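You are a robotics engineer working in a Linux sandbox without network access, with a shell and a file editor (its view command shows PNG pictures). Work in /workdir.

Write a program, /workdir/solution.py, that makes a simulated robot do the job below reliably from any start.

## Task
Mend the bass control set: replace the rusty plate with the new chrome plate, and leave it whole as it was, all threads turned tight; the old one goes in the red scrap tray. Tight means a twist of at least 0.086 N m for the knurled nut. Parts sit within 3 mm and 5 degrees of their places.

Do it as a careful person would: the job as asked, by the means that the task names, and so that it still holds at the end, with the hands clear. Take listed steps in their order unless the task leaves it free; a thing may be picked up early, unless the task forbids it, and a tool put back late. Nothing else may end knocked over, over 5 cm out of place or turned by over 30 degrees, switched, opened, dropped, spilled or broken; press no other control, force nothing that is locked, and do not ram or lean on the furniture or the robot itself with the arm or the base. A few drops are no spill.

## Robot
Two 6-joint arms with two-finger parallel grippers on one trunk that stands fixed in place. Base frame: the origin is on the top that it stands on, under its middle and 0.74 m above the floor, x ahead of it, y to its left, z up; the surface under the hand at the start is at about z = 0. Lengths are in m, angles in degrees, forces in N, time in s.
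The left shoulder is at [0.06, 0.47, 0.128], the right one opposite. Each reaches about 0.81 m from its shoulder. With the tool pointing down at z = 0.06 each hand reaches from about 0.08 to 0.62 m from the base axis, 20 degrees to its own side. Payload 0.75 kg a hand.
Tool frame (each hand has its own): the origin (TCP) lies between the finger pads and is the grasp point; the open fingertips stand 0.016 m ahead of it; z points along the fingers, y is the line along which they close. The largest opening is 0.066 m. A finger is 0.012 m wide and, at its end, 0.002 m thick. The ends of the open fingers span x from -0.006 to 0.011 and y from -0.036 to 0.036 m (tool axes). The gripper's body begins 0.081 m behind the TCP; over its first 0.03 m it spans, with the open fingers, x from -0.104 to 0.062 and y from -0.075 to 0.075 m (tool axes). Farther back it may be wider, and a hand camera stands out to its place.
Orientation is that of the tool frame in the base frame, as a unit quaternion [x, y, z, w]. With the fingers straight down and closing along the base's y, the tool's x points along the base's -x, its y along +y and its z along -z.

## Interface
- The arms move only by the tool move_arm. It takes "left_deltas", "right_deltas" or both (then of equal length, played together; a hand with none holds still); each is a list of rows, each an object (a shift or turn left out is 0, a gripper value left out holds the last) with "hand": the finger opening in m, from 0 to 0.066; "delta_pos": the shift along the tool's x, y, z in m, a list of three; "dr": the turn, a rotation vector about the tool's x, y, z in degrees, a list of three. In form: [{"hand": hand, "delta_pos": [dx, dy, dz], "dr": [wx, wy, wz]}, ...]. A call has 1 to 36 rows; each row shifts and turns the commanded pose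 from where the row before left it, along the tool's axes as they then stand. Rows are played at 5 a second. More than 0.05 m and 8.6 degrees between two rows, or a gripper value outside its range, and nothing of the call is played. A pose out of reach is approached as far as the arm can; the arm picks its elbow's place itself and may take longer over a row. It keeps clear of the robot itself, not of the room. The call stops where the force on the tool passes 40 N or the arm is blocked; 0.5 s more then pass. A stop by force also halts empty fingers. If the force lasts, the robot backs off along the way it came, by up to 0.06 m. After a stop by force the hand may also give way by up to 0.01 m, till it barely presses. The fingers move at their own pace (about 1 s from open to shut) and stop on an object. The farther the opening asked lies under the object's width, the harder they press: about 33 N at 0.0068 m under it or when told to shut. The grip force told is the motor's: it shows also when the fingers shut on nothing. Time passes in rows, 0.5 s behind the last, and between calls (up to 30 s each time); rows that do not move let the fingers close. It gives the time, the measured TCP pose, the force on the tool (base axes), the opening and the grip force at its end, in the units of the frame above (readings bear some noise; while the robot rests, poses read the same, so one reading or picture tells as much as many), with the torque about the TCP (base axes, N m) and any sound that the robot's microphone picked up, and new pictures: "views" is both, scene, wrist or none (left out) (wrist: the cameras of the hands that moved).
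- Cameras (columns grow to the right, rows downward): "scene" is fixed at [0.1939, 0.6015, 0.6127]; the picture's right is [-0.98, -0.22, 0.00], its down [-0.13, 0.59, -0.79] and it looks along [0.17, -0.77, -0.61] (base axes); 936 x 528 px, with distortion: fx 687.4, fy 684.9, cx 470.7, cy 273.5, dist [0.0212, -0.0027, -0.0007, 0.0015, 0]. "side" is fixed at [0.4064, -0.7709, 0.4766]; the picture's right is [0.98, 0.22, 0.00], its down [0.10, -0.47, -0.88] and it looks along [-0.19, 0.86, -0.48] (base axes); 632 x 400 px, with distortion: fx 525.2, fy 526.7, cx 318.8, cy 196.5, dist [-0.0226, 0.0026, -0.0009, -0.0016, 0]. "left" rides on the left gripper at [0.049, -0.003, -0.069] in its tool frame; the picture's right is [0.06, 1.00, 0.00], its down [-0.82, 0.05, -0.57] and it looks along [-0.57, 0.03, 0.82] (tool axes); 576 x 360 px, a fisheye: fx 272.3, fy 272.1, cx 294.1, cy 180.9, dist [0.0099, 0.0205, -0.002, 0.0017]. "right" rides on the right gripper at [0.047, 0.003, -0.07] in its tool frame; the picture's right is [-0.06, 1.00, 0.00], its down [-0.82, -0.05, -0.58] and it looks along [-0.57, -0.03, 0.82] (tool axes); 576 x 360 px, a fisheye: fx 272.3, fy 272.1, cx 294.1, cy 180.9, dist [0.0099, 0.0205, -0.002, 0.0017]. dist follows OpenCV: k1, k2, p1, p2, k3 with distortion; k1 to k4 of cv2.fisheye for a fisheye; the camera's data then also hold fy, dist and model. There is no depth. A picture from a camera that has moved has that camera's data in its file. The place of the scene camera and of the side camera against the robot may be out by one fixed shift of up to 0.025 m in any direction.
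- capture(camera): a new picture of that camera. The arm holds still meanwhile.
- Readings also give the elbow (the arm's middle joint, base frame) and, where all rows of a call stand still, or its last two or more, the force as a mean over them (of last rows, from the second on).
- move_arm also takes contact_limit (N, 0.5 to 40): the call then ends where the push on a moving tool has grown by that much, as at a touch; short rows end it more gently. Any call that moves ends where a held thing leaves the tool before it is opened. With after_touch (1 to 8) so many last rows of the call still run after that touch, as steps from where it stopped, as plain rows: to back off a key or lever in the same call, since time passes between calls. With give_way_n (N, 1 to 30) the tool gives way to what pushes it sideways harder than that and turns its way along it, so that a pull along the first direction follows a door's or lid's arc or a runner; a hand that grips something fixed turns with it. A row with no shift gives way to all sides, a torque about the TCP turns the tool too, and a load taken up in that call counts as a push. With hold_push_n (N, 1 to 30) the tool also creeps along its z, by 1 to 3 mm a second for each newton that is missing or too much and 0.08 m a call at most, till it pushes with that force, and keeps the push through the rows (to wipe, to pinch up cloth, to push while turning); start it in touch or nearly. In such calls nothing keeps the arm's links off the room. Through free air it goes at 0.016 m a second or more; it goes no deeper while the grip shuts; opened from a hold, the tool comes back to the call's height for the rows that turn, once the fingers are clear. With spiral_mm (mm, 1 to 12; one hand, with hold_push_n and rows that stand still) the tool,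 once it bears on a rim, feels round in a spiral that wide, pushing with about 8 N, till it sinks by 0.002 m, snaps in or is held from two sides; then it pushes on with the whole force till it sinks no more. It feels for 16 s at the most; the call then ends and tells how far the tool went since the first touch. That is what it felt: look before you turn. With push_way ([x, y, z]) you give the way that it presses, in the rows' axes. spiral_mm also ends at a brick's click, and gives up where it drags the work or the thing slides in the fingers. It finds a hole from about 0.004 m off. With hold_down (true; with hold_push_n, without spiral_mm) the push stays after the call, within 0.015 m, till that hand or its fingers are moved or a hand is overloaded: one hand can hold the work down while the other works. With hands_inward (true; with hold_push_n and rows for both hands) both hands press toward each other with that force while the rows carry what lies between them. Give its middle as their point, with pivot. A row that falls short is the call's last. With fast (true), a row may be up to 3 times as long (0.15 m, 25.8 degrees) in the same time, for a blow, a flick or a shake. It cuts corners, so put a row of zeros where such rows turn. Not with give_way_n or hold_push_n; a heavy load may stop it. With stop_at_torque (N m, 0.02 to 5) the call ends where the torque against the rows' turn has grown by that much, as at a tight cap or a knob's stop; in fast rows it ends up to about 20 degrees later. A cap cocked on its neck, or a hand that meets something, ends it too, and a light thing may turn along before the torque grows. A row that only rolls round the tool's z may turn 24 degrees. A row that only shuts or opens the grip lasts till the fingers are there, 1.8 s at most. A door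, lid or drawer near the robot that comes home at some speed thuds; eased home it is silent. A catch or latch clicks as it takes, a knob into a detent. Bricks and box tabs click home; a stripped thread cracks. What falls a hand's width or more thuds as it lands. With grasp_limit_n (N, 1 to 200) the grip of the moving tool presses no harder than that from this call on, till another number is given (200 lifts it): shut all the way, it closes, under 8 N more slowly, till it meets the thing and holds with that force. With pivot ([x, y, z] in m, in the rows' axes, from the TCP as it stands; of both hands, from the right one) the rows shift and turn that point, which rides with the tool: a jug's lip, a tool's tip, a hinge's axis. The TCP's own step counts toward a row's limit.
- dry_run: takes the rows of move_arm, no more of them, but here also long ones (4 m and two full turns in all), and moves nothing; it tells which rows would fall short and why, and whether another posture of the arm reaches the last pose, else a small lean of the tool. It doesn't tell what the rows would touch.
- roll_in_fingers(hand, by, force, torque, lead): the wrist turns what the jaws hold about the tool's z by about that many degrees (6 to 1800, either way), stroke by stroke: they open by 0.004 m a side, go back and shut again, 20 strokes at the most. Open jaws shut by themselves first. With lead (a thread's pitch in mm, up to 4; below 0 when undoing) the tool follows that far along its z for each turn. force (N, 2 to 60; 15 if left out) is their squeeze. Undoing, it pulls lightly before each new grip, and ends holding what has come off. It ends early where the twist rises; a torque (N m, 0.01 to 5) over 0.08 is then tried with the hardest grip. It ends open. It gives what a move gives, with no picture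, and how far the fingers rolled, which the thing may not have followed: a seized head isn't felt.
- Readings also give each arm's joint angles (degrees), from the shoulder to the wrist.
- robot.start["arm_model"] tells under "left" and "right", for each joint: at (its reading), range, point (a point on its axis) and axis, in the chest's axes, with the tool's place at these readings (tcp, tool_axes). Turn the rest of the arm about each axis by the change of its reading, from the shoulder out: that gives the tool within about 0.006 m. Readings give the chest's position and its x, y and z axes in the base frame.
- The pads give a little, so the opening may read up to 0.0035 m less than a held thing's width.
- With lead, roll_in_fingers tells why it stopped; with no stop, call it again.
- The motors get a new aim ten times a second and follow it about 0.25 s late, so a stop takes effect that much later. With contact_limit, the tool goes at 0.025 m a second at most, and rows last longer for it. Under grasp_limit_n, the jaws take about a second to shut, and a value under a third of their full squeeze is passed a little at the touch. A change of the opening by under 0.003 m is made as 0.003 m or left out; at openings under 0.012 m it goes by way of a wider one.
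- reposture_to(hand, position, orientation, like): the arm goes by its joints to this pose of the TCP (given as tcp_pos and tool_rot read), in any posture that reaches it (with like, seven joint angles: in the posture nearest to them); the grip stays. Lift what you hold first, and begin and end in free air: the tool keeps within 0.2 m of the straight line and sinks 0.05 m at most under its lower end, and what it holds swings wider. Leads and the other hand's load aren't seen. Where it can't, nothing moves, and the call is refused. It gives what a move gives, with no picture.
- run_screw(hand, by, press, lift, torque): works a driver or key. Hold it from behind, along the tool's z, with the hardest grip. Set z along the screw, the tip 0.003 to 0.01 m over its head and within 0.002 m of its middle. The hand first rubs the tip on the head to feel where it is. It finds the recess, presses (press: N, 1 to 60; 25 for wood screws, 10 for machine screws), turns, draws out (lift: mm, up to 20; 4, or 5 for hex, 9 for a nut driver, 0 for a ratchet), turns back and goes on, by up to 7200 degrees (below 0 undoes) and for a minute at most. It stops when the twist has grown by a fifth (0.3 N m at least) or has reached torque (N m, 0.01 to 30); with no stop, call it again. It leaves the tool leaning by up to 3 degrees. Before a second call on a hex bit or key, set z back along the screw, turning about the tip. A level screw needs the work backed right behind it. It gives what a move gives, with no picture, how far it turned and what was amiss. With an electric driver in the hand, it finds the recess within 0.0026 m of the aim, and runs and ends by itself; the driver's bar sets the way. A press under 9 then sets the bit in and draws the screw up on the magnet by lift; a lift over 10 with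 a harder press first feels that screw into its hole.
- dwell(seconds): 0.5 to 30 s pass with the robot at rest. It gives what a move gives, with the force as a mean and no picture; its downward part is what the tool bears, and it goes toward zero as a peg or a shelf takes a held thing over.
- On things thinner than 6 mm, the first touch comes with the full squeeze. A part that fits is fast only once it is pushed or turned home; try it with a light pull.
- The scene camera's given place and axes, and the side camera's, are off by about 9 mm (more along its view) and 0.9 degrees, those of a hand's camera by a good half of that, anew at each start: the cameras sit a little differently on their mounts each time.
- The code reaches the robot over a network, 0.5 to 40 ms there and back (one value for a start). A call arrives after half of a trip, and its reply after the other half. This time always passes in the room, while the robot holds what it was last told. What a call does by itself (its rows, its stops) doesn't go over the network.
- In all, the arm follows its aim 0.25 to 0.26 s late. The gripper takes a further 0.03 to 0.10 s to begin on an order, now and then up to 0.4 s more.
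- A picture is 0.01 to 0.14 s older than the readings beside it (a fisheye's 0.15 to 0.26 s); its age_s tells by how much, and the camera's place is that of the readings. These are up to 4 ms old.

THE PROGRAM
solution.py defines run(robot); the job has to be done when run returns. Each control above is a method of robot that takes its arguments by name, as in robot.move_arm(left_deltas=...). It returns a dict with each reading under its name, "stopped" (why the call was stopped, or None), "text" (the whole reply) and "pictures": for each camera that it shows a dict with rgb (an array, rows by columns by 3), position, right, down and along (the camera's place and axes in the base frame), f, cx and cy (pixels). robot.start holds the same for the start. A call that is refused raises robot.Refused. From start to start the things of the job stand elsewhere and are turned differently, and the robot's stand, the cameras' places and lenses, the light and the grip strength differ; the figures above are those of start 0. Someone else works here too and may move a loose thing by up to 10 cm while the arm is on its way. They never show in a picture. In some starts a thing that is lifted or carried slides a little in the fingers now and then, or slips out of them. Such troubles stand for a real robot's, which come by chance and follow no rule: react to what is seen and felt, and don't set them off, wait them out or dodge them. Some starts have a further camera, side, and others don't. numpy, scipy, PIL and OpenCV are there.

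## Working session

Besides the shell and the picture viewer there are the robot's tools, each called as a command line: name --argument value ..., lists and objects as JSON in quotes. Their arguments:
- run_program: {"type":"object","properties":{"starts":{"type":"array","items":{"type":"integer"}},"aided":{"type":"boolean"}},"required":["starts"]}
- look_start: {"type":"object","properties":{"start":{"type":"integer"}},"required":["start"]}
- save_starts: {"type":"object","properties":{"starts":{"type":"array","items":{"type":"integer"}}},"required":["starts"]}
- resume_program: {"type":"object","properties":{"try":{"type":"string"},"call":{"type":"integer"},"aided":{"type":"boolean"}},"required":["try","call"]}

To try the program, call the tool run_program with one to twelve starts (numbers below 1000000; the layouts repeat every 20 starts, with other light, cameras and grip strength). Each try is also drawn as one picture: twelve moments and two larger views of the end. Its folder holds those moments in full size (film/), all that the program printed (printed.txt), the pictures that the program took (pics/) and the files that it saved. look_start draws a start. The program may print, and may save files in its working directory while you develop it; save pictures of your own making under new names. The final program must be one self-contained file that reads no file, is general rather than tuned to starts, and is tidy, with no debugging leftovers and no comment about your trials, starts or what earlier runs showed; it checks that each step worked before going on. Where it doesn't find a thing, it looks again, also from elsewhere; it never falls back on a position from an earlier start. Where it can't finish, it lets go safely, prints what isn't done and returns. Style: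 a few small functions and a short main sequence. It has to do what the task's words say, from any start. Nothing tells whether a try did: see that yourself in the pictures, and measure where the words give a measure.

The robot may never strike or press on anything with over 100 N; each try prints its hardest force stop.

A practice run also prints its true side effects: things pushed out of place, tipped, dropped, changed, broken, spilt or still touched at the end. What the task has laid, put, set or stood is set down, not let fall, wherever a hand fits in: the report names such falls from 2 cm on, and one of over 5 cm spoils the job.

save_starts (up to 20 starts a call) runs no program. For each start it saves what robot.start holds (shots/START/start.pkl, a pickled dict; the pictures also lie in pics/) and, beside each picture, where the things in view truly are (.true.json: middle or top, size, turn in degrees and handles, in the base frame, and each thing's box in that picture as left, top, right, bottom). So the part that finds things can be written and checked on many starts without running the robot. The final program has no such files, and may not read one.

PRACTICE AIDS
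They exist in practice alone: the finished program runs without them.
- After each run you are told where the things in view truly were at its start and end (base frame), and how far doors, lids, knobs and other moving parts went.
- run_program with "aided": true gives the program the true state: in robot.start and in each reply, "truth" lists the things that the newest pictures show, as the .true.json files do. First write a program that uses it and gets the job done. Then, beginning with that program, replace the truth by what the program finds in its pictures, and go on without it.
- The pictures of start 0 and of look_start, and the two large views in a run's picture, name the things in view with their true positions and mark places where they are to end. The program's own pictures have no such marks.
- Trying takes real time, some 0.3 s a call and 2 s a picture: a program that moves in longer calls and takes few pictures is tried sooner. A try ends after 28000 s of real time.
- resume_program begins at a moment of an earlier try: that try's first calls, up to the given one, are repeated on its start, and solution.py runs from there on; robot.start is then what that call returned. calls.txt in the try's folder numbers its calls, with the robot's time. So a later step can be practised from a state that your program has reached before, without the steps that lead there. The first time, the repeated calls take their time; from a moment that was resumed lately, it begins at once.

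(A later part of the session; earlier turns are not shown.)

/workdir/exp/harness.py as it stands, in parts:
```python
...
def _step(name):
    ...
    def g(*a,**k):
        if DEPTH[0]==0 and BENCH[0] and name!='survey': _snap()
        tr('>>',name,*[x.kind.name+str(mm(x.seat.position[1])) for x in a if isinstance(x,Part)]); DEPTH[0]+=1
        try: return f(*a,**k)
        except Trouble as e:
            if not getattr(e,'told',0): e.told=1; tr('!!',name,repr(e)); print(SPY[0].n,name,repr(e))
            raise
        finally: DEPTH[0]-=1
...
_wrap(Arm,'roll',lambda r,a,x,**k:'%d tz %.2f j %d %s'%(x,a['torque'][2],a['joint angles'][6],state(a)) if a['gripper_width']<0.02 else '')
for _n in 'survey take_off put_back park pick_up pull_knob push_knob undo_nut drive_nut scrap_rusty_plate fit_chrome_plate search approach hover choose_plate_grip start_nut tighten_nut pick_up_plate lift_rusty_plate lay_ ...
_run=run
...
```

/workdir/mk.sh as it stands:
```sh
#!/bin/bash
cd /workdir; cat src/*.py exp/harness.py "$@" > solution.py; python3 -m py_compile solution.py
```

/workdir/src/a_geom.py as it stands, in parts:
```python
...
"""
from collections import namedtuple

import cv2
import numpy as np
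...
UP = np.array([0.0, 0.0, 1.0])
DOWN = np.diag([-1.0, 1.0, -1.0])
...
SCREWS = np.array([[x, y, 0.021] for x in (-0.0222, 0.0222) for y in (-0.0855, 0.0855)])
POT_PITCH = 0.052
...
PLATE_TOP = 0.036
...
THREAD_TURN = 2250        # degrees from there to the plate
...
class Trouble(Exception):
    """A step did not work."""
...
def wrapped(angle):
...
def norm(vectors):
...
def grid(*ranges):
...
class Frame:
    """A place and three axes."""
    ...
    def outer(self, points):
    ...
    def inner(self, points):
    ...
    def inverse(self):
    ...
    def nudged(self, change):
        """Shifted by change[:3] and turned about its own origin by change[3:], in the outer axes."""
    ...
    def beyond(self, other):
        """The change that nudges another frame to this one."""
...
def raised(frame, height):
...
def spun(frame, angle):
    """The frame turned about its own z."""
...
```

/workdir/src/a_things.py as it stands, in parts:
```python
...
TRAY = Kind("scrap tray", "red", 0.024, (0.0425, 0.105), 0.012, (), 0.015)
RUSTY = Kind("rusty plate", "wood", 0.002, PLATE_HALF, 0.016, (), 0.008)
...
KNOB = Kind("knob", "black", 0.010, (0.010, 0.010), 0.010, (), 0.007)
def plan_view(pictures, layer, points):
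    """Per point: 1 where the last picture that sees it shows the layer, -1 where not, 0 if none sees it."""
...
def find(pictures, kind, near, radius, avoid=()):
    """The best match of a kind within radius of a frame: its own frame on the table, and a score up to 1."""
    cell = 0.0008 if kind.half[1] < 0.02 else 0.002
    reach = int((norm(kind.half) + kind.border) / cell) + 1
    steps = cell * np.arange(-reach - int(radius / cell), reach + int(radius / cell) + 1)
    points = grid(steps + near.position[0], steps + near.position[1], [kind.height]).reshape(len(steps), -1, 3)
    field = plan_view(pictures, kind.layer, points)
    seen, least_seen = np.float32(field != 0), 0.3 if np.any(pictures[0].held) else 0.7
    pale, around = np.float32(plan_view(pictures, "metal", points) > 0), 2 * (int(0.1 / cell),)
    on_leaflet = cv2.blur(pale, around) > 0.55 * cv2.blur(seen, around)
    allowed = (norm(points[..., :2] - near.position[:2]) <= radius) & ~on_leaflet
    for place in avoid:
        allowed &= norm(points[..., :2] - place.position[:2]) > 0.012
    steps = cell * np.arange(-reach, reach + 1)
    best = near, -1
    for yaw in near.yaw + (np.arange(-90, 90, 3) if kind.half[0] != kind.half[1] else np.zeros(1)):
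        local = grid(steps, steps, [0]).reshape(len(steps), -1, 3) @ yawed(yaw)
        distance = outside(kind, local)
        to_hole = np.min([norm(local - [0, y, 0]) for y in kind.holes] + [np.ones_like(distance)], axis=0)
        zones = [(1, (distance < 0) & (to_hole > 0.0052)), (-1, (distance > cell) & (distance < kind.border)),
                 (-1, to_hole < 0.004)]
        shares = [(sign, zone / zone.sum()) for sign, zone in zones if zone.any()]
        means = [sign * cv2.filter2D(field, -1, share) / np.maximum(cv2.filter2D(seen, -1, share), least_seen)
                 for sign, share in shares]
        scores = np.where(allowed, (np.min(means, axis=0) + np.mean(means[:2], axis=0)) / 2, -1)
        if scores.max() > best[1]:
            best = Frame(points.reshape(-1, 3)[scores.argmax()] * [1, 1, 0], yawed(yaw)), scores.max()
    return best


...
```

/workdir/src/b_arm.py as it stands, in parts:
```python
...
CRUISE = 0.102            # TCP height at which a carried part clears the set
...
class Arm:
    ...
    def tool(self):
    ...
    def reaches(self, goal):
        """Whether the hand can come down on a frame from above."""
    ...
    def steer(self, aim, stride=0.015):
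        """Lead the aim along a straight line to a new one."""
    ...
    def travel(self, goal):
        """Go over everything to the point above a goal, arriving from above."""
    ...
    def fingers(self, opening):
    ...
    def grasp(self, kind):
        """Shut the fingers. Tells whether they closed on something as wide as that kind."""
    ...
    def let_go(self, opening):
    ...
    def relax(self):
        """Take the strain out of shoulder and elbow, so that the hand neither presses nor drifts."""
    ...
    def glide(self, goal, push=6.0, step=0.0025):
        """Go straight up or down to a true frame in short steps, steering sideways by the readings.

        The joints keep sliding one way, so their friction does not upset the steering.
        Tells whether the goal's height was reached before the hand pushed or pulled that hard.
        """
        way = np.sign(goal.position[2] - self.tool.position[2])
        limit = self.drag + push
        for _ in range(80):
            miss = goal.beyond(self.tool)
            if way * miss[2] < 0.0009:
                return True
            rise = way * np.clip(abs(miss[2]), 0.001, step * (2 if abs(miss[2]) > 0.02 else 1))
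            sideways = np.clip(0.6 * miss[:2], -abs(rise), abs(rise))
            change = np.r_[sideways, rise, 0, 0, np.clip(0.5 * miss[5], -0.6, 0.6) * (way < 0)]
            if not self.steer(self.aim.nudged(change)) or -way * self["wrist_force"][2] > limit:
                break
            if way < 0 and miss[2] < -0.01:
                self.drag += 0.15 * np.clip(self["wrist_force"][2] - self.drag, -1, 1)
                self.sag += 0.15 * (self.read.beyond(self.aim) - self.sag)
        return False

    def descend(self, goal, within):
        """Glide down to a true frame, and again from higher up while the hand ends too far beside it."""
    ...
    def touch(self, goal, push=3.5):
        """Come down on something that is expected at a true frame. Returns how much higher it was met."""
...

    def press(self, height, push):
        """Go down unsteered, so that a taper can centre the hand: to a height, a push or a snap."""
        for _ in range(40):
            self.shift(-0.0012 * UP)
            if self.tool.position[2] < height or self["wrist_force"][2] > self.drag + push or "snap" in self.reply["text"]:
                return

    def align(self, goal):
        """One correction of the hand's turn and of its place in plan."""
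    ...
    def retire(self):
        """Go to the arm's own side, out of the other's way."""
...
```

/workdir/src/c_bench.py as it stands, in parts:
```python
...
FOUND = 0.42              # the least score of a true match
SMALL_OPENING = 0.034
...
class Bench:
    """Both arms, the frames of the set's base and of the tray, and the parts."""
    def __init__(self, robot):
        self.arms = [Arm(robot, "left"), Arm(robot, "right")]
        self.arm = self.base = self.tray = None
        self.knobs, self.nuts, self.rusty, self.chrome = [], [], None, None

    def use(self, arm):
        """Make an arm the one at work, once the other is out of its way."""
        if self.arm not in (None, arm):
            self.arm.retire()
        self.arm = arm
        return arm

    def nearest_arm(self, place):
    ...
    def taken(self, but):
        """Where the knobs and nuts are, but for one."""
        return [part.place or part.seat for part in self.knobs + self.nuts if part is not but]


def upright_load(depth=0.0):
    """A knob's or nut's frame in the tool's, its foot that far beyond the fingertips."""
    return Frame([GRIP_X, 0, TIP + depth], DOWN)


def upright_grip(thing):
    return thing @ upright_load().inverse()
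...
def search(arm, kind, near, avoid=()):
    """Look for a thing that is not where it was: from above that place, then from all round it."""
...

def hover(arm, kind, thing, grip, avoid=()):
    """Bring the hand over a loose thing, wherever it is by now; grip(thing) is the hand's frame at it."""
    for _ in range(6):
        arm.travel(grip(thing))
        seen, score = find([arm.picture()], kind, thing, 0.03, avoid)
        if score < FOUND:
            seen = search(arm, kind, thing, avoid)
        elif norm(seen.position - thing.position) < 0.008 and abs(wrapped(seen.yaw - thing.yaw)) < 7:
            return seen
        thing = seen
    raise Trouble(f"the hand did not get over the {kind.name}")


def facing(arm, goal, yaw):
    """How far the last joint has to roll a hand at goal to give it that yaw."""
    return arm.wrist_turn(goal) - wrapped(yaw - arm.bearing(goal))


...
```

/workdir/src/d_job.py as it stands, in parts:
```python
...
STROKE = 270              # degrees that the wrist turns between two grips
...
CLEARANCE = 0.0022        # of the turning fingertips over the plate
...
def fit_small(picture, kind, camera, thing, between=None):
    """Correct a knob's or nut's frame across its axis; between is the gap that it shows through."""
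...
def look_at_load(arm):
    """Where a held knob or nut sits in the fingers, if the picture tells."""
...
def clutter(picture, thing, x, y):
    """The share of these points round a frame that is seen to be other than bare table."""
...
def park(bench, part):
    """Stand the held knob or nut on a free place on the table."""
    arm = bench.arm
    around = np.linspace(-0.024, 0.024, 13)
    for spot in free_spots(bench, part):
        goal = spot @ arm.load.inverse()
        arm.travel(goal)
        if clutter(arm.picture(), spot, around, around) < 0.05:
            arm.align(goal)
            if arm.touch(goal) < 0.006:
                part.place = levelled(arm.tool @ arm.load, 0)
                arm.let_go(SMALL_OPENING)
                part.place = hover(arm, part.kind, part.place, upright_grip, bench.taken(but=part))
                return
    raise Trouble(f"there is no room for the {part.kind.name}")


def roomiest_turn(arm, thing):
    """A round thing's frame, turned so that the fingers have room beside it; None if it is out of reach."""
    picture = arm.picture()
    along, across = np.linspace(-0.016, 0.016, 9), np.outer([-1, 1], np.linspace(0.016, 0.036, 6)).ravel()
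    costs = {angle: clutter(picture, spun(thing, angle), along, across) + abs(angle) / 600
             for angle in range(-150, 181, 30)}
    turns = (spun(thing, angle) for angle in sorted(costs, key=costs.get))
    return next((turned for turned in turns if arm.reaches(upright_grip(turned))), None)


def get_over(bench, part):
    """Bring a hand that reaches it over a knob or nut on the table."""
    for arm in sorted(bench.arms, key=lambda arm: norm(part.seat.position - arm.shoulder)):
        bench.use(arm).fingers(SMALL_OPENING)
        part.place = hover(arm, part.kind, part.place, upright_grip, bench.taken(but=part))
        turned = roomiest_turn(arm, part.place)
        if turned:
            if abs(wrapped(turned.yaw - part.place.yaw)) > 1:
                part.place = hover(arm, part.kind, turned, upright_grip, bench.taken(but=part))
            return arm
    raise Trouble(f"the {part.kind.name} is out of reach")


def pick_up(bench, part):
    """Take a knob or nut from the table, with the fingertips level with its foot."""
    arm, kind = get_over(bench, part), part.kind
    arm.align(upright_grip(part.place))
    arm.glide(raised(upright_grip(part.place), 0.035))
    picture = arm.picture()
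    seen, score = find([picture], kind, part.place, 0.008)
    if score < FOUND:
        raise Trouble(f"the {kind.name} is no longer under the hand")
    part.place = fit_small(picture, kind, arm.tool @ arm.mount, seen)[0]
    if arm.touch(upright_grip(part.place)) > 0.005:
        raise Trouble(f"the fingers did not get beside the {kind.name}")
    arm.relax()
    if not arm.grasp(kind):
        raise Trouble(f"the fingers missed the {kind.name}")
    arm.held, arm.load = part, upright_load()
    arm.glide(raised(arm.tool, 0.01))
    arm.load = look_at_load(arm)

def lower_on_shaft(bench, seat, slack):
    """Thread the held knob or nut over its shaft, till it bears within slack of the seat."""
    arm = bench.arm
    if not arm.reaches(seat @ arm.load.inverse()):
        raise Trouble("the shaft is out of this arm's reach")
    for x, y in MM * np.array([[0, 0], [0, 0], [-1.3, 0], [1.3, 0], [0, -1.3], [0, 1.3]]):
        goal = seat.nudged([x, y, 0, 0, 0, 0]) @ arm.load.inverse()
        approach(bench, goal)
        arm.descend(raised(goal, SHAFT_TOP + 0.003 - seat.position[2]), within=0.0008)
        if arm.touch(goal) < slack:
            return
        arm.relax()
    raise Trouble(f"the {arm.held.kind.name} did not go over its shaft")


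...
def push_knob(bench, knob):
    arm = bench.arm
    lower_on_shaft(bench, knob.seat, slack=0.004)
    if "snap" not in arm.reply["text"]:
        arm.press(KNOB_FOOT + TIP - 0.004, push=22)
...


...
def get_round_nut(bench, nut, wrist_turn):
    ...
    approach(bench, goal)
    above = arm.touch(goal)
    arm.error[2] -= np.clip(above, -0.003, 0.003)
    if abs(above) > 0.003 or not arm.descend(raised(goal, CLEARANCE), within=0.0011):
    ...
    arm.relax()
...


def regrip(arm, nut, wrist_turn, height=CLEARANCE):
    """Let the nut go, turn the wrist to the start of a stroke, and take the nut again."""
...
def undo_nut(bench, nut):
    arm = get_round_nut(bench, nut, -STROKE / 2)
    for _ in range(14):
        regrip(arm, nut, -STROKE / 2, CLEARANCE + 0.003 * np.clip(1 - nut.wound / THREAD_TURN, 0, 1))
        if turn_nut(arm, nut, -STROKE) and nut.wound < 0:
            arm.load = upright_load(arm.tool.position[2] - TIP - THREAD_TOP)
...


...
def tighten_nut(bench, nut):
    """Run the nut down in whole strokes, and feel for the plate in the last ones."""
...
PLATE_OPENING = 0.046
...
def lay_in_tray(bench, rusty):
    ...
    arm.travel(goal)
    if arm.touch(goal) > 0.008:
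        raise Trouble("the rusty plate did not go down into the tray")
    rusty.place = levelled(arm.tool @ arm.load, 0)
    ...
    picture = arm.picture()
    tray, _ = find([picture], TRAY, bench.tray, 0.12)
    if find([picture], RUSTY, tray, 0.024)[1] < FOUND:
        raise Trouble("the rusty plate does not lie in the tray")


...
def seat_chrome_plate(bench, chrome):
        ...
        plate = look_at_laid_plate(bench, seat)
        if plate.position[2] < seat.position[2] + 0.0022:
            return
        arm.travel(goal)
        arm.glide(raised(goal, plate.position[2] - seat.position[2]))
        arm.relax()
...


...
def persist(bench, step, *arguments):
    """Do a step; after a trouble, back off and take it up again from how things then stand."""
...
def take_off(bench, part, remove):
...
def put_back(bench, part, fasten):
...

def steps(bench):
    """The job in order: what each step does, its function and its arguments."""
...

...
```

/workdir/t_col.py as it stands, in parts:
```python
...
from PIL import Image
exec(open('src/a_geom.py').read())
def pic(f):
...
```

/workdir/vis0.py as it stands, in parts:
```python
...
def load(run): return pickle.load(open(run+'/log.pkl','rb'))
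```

```bash
cd /workdir && cat > ed.py <<'E'
def sub(f,a,b,n=1):
    f='/workdir/'+f
    s=open(f).read(); assert s.count(a)>=1,(f,a); assert n==0 or s.count(a)==n,(f,a,s.count(a)); open(f,'w').write(s.replace(a,b))
def between(f,a,b,new):
    f='/workdir/'+f
    s=open(f).read(); i=s.index(a); j=s.index(b,i) if b else len(s); open(f,'w').write(s[:i]+new+s[j:])
E
python3 - <<'E'
from ed import *
f='src/b_arm.py'
between(f,"        limit = self.drag + push\n","            if way < 0 and miss[2] < -0.01","""        limit, steered = self.drag + push, np.zeros(2)
        for _ in range(80):
            miss = goal.beyond(self.tool)
            if way * miss[2] < 0.0009:
                return True
            rise = way * np.clip(abs(miss[2]), 0.001, step * (2 if abs(miss[2]) > 0.02 else 1))
            sideways = np.clip(0.6 * miss[:2] - 0.5 * steered * (way > 0), -abs(rise), abs(rise))
            steered += sideways
            change = np.r_[sideways, rise, 0, 0, np.clip(0.5 * miss[5], -0.6, 0.6) * (way < 0)]
            if not self.steer(self.aim.nudged(change)) or -way * self["wrist_force"][2] > limit:
                break
""")
sub(f,"""        The joints keep sliding one way, so their friction does not upset the steering.
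""","""        The joints keep sliding one way, so their friction does not upset the steering. On the way up
        it steers only lightly, as a shaft may still guide the hand.
""")
sub(f,'''    def press(self, height, push):''','''    def skim(self, goal, clearance):
        """Feel for the surface that the fingertips meet at goal, and come to rest just clear of it."""
        above = self.touch(goal)
        if abs(above) > 0.004:
            return False
        self.error[2] -= above
        reached = self.descend(raised(goal, clearance), within=0.0011)
        self.relax()
        return reached

    def press(self, height, push):''')
f='src/a_things.py'
sub(f,'''    """The best match of a kind within radius of a frame: its own frame on the table, and a score up to 1."""''',
'''    """The best match of a kind within radius of a frame: its own frame on the table, and a score up to 1.

    What shows in line with one of the points to avoid does not count.
    """''')
between(f,"    allowed = (norm(points","    steps = cell * np.arange(-reach, reach + 1)","""    allowed = np.uint8((norm(points[..., :2] - near.position[:2]) <= radius) & ~on_leaflet)
    for eye in ((picture.tool @ picture.mount).position for picture in pictures):
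        for point in avoid:
            behind = eye + (point - eye) * (eye[2] - kind.height) / (eye[2] - point[2])
            cv2.circle(allowed, np.int32((behind - points[0, 0])[:2] / cell).tolist(), int(0.014 / cell), 0, -1)
""")
f='src/c_bench.py'
sub(f,'''        return [part.place or part.seat for part in self.knobs + self.nuts if part is not but]
''','''        return [part.place or part.seat for part in self.knobs + self.nuts if part is not but]

    def lookalikes(self, part):
        """Points where there is something else that may look like a knob or nut."""
        along = grid([0], np.linspace(*POT_PITCH * np.array([-1.5, 1.5]), 13), [0])
        plate = raised(self.chrome.place, self.chrome.kind.height) if self.chrome.place else self.chrome.seat
        return [*(place.outer(part.kind.height * UP) for place in self.taken(but=part)), *self.base.outer(SCREWS),
                *self.base.outer(along + PLATE_TOP * UP), *plate.outer(along)]
''')
between(f,"def hover(","def facing(",'''def hover(arm, kind, thing, grip, avoid=()):
    """Bring the hand over a loose thing, wherever it is by now; grip(thing) is the hand's frame at it."""
    searched = False
    for _ in range(7):
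        arm.travel(grip(thing))
        seen, score = find([arm.picture()], kind, thing, 0.03, avoid)
        if score < FOUND:
            avoid = [*avoid, thing.outer(kind.height * UP)] if searched else avoid
            seen, searched = search(arm, kind, thing, avoid), True
        elif norm(seen.position - thing.position) < 0.008 and abs(wrapped(seen.yaw - thing.yaw)) < 7:
            return seen
        thing = seen
    raise Trouble(f"the hand did not get over the {kind.name}")


''')
f='src/d_job.py'
sub(f,"bench.taken(but=part))","bench.lookalikes(part))",0)
between(f,"def roomiest_turn(","def lower_on_shaft(",'''def roomiest_turn(arm, thing):
    """The turn of the hand that gives the fingers most room beside a round thing; None if it is out of reach."""
    picture = arm.picture()
    along, across = np.linspace(-0.016, 0.016, 9), np.outer([-1, 1], np.linspace(0.016, 0.032, 5)).ravel()
    angles = sorted(range(-75, 76, 25), key=lambda a: clutter(picture, spun(thing, a), along, across) + abs(a) / 400)
    return next((angle for angle in angles if arm.reaches(upright_grip(spun(thing, angle)))), None)


def get_over(bench, part):
    """Bring a hand that reaches it over a knob or nut on the table. Returns the part's frame, turned as the hand is."""
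    for arm in sorted(bench.arms, key=lambda arm: norm(part.seat.position - arm.shoulder)):
        bench.use(arm).fingers(SMALL_OPENING)
        part.place = hover(arm, part.kind, part.place, upright_grip, bench.lookalikes(part))
        angle = roomiest_turn(arm, part.place)
        if angle == 0:
            return part.place
        if angle:
            return hover(arm, part.kind, spun(part.place, angle), upright_grip, bench.lookalikes(part))
    raise Trouble(f"the {part.kind.name} is out of reach")


def pick_up(bench, part):
    """Take a knob or nut from the table, with the fingertips close to its foot."""
    thing = get_over(bench, part)
    arm, kind = bench.arm, part.kind
    arm.align(upright_grip(thing))
    arm.glide(raised(upright_grip(thing), 0.035))
    picture = arm.picture()
    thing, score = find([picture], kind, thing, 0.008)
    if score < FOUND:
        raise Trouble(f"the {kind.name} is no longer under the hand")
    thing = fit_small(picture, kind, arm.tool @ arm.mount, thing)[0]
    if not arm.skim(upright_grip(thing), kind.height / 5):
        raise Trouble(f"the fingers did not get beside the {kind.name}")
    if not arm.grasp(kind):
        raise Trouble(f"the fingers missed the {kind.name}")
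    arm.held, arm.load = part, Frame(arm.tool.inner(thing.position) * [1, 0, 1], DOWN)
    arm.glide(raised(arm.tool, 0.01))
    arm.load = spun(look_at_load(arm), wrapped(part.place.yaw - thing.yaw) * (kind is KNOB))


''')
sub(f,"lower_on_shaft(bench, knob.seat, slack=0.004)","lower_on_shaft(bench, knob.seat, slack=0.006)")
between(f,"    above = arm.touch(goal)\n    arm.error","    return arm\n",'''    if not arm.skim(goal, CLEARANCE):
        raise Trouble("the fingers did not get beside the nut")
''')
sub(f,"    if arm.touch(goal) > 0.008:\n        raise Trouble(\"the rusty plate did not go down","    if arm.touch(goal) > 0.012:\n        raise Trouble(\"the rusty plate did not go down")
between(f,"    tray, _ = find([picture], TRAY","        raise Trouble(\"the rusty plate does not lie",'''    plate, score = find([picture], RUSTY, rusty.place, 0.03)
    beside = plate.outer(grid([-0.021, 0.021], np.linspace(-0.07, 0.07, 8), [0.004]))
    if score < FOUND or plan_view([picture], "red", beside).sum() <= 0:
''')
sub(f,'''        if plate.position[2] < seat.position[2] + 0.0022:
            return
''','''        if plate.position[2] < seat.position[2] + 0.0022:
            chrome.place = None
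            return
''')
E
./mk.sh && sed -n '/^def find/,/^def knob_outline/p' src/a_things.py | head -30
```

```text
def find(pictures, kind, near, radius, avoid=()):
    """The best match of a kind within radius of a frame: its own frame on the table, and a score up to 1.

    What shows in line with one of the points to avoid does not count.
    """
    cell = 0.0008 if kind.half[1] < 0.02 else 0.002
    reach = int((norm(kind.half) + kind.border) / cell) + 1
    steps = cell * np.arange(-reach - int(radius / cell), reach + int(radius / cell) + 1)
    points = grid(steps + near.position[0], steps + near.position[1], [kind.height]).reshape(len(steps), -1, 3)
    field = plan_view(pictures, kind.layer, points)
    seen, least_seen = np.float32(field != 0), 0.3 if np.any(pictures[0].held) else 0.7
    pale, around = np.float32(plan_view(pictures, "metal", points) > 0), 2 * (int(0.1 / cell),)
    on_leaflet = cv2.blur(pale, around) > 0.55 * cv2.blur(seen, around)
    allowed = np.uint8((norm(points[..., :2] - near.position[:2]) <= radius) & ~on_leaflet)
    for eye in ((picture.tool @ picture.mount).position for picture in pictures):
        for point in avoid:
            behind = eye + (point - eye) * (eye[2] - kind.height) / (eye[2] - point[2])
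            cv2.circle(allowed, np.int32((behind - points[0, 0])[:2] / cell).tolist(), int(0.014 / cell), 0, -1)
    steps = cell * np.arange(-reach, reach + 1)
    best = near, -1
    for yaw in near.yaw + (np.arange(-90, 90, 3) if kind.half[0] != kind.half[1] else np.zeros(1)):
        local = grid(steps, steps, [0]).reshape(len(steps), -1, 3) @ yawed(yaw)
        distance = outside(kind, local)
        to_hole = np.min([norm(local - [0, y, 0]) for y in kind.holes] + [np.ones_like(distance)], axis=0)
        zones = [(1, (distance < 0) & (to_hole > 0.0052)), (-1, (distance > cell) & (distance < kind.border)),
                 (-1, to_hole < 0.004)]
        shares = [(sign, zone / zone.sum()) for sign, zone in zones if zone.any()]
        means = [sign * cv2.filter2D(field, -1, share) / np.maximum(cv2.filter2D(seen, -1, share), least_seen)
                 for sign, share in shares]
        scores = np.where(allowed, (np.min(means, axis=0) + np.mean(means[:2], axis=0)) / 2, -1)
```

```bash
cd /workdir && python3 - <<'E'
from ed import *
f='src/c_bench.py'
sub(f,"        self.arm = self.base = self.tray = None\n","        self.arm, self.base, self.tray = self.arms[1], None, None\n")
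sub(f,"        if self.arm not in (None, arm):\n","        if self.arm is not arm:\n")
f='src/d_job.py'
sub(f,'''    for _ in range(14):
        regrip(arm, nut, STROKE / 2)
        if nut.wound''','''    while nut.wound < 2 * THREAD_TURN:
        regrip(arm, nut, STROKE / 2)
        if nut.wound''')
between(f,"def steps(bench)",None,'''def fit_nut(bench, nut):
    """Start a nut and tighten it; one that has been spinning without getting tight is started afresh."""
    if nut.wound >= 2 * THREAD_TURN:
        nut.wound = THREAD_TURN
        take_off(bench, nut, undo_nut)
    if nut.place:
        put_back(bench, nut, start_nut)
    tighten_nut(bench, nut)


def steps(bench):
    """The job in order: what each step does, its function and its arguments."""
    knobs, nuts = list(enumerate(bench.knobs, 1)), list(enumerate(bench.nuts, 1))[::-1]
    return ([(f"pull knob {n} off", take_off, knob, pull_knob) for n, knob in knobs]
            + [(f"undo nut {n}", take_off, nut, undo_nut) for n, nut in nuts]
            + [("lay the rusty plate in the tray", scrap_rusty_plate), ("fit the chrome plate", fit_chrome_plate)]
            + [(f"fit and tighten nut {n}", fit_nut, nut) for n, nut in nuts]
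            + [(f"push knob {n} on", put_back, knob, push_knob) for n, knob in knobs])


def clear_hands(bench):
    """Set down whatever is still held, where it came from, and take the hand away."""
    arm, part = bench.arm, bench.arm.held
    with suppress(Trouble, arm.robot.Refused):
        if part:
            goal = (raised(part.place, part.kind.height) if part.place else part.seat) @ arm.load.inverse()
            arm.travel(goal)
            arm.glide(raised(goal, -0.02))
        if arm.tool.position[2] < CRUISE - 0.01:
            arm.let_go(PLATE_OPENING)
        arm.retire()


def run(robot):
    bench = Bench(robot)
    to_do = [("the whole job",)]
    try:
        persist(bench, survey)
        to_do = steps(bench)
        while to_do:
            persist(bench, *to_do[0][1:])
            del to_do[0]
        print("The chrome plate is fitted, its nuts are tight, the knobs are on and the rusty plate is in the tray.")
    except (Trouble, robot.Refused) as trouble:
        print(f"Stopped, as {trouble}. Not done: {'; '.join(step[0] for step in to_do)}.")
    clear_hands(bench)
''')
sub('src/a_geom.py',"from collections import namedtuple\n","from collections import namedtuple\nfrom contextlib import suppress\n")
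sub('exp/harness.py',"undo_nut drive_nut","undo_nut fit_nut")
sub('exp/harness.py',"if DEPTH[0]==0 and BENCH[0] and name!='survey'","if DEPTH[0]==0 and BENCH[0] and BENCH[0].chrome and name!='survey'")
E
./mk.sh
```

```text
(no output)
```

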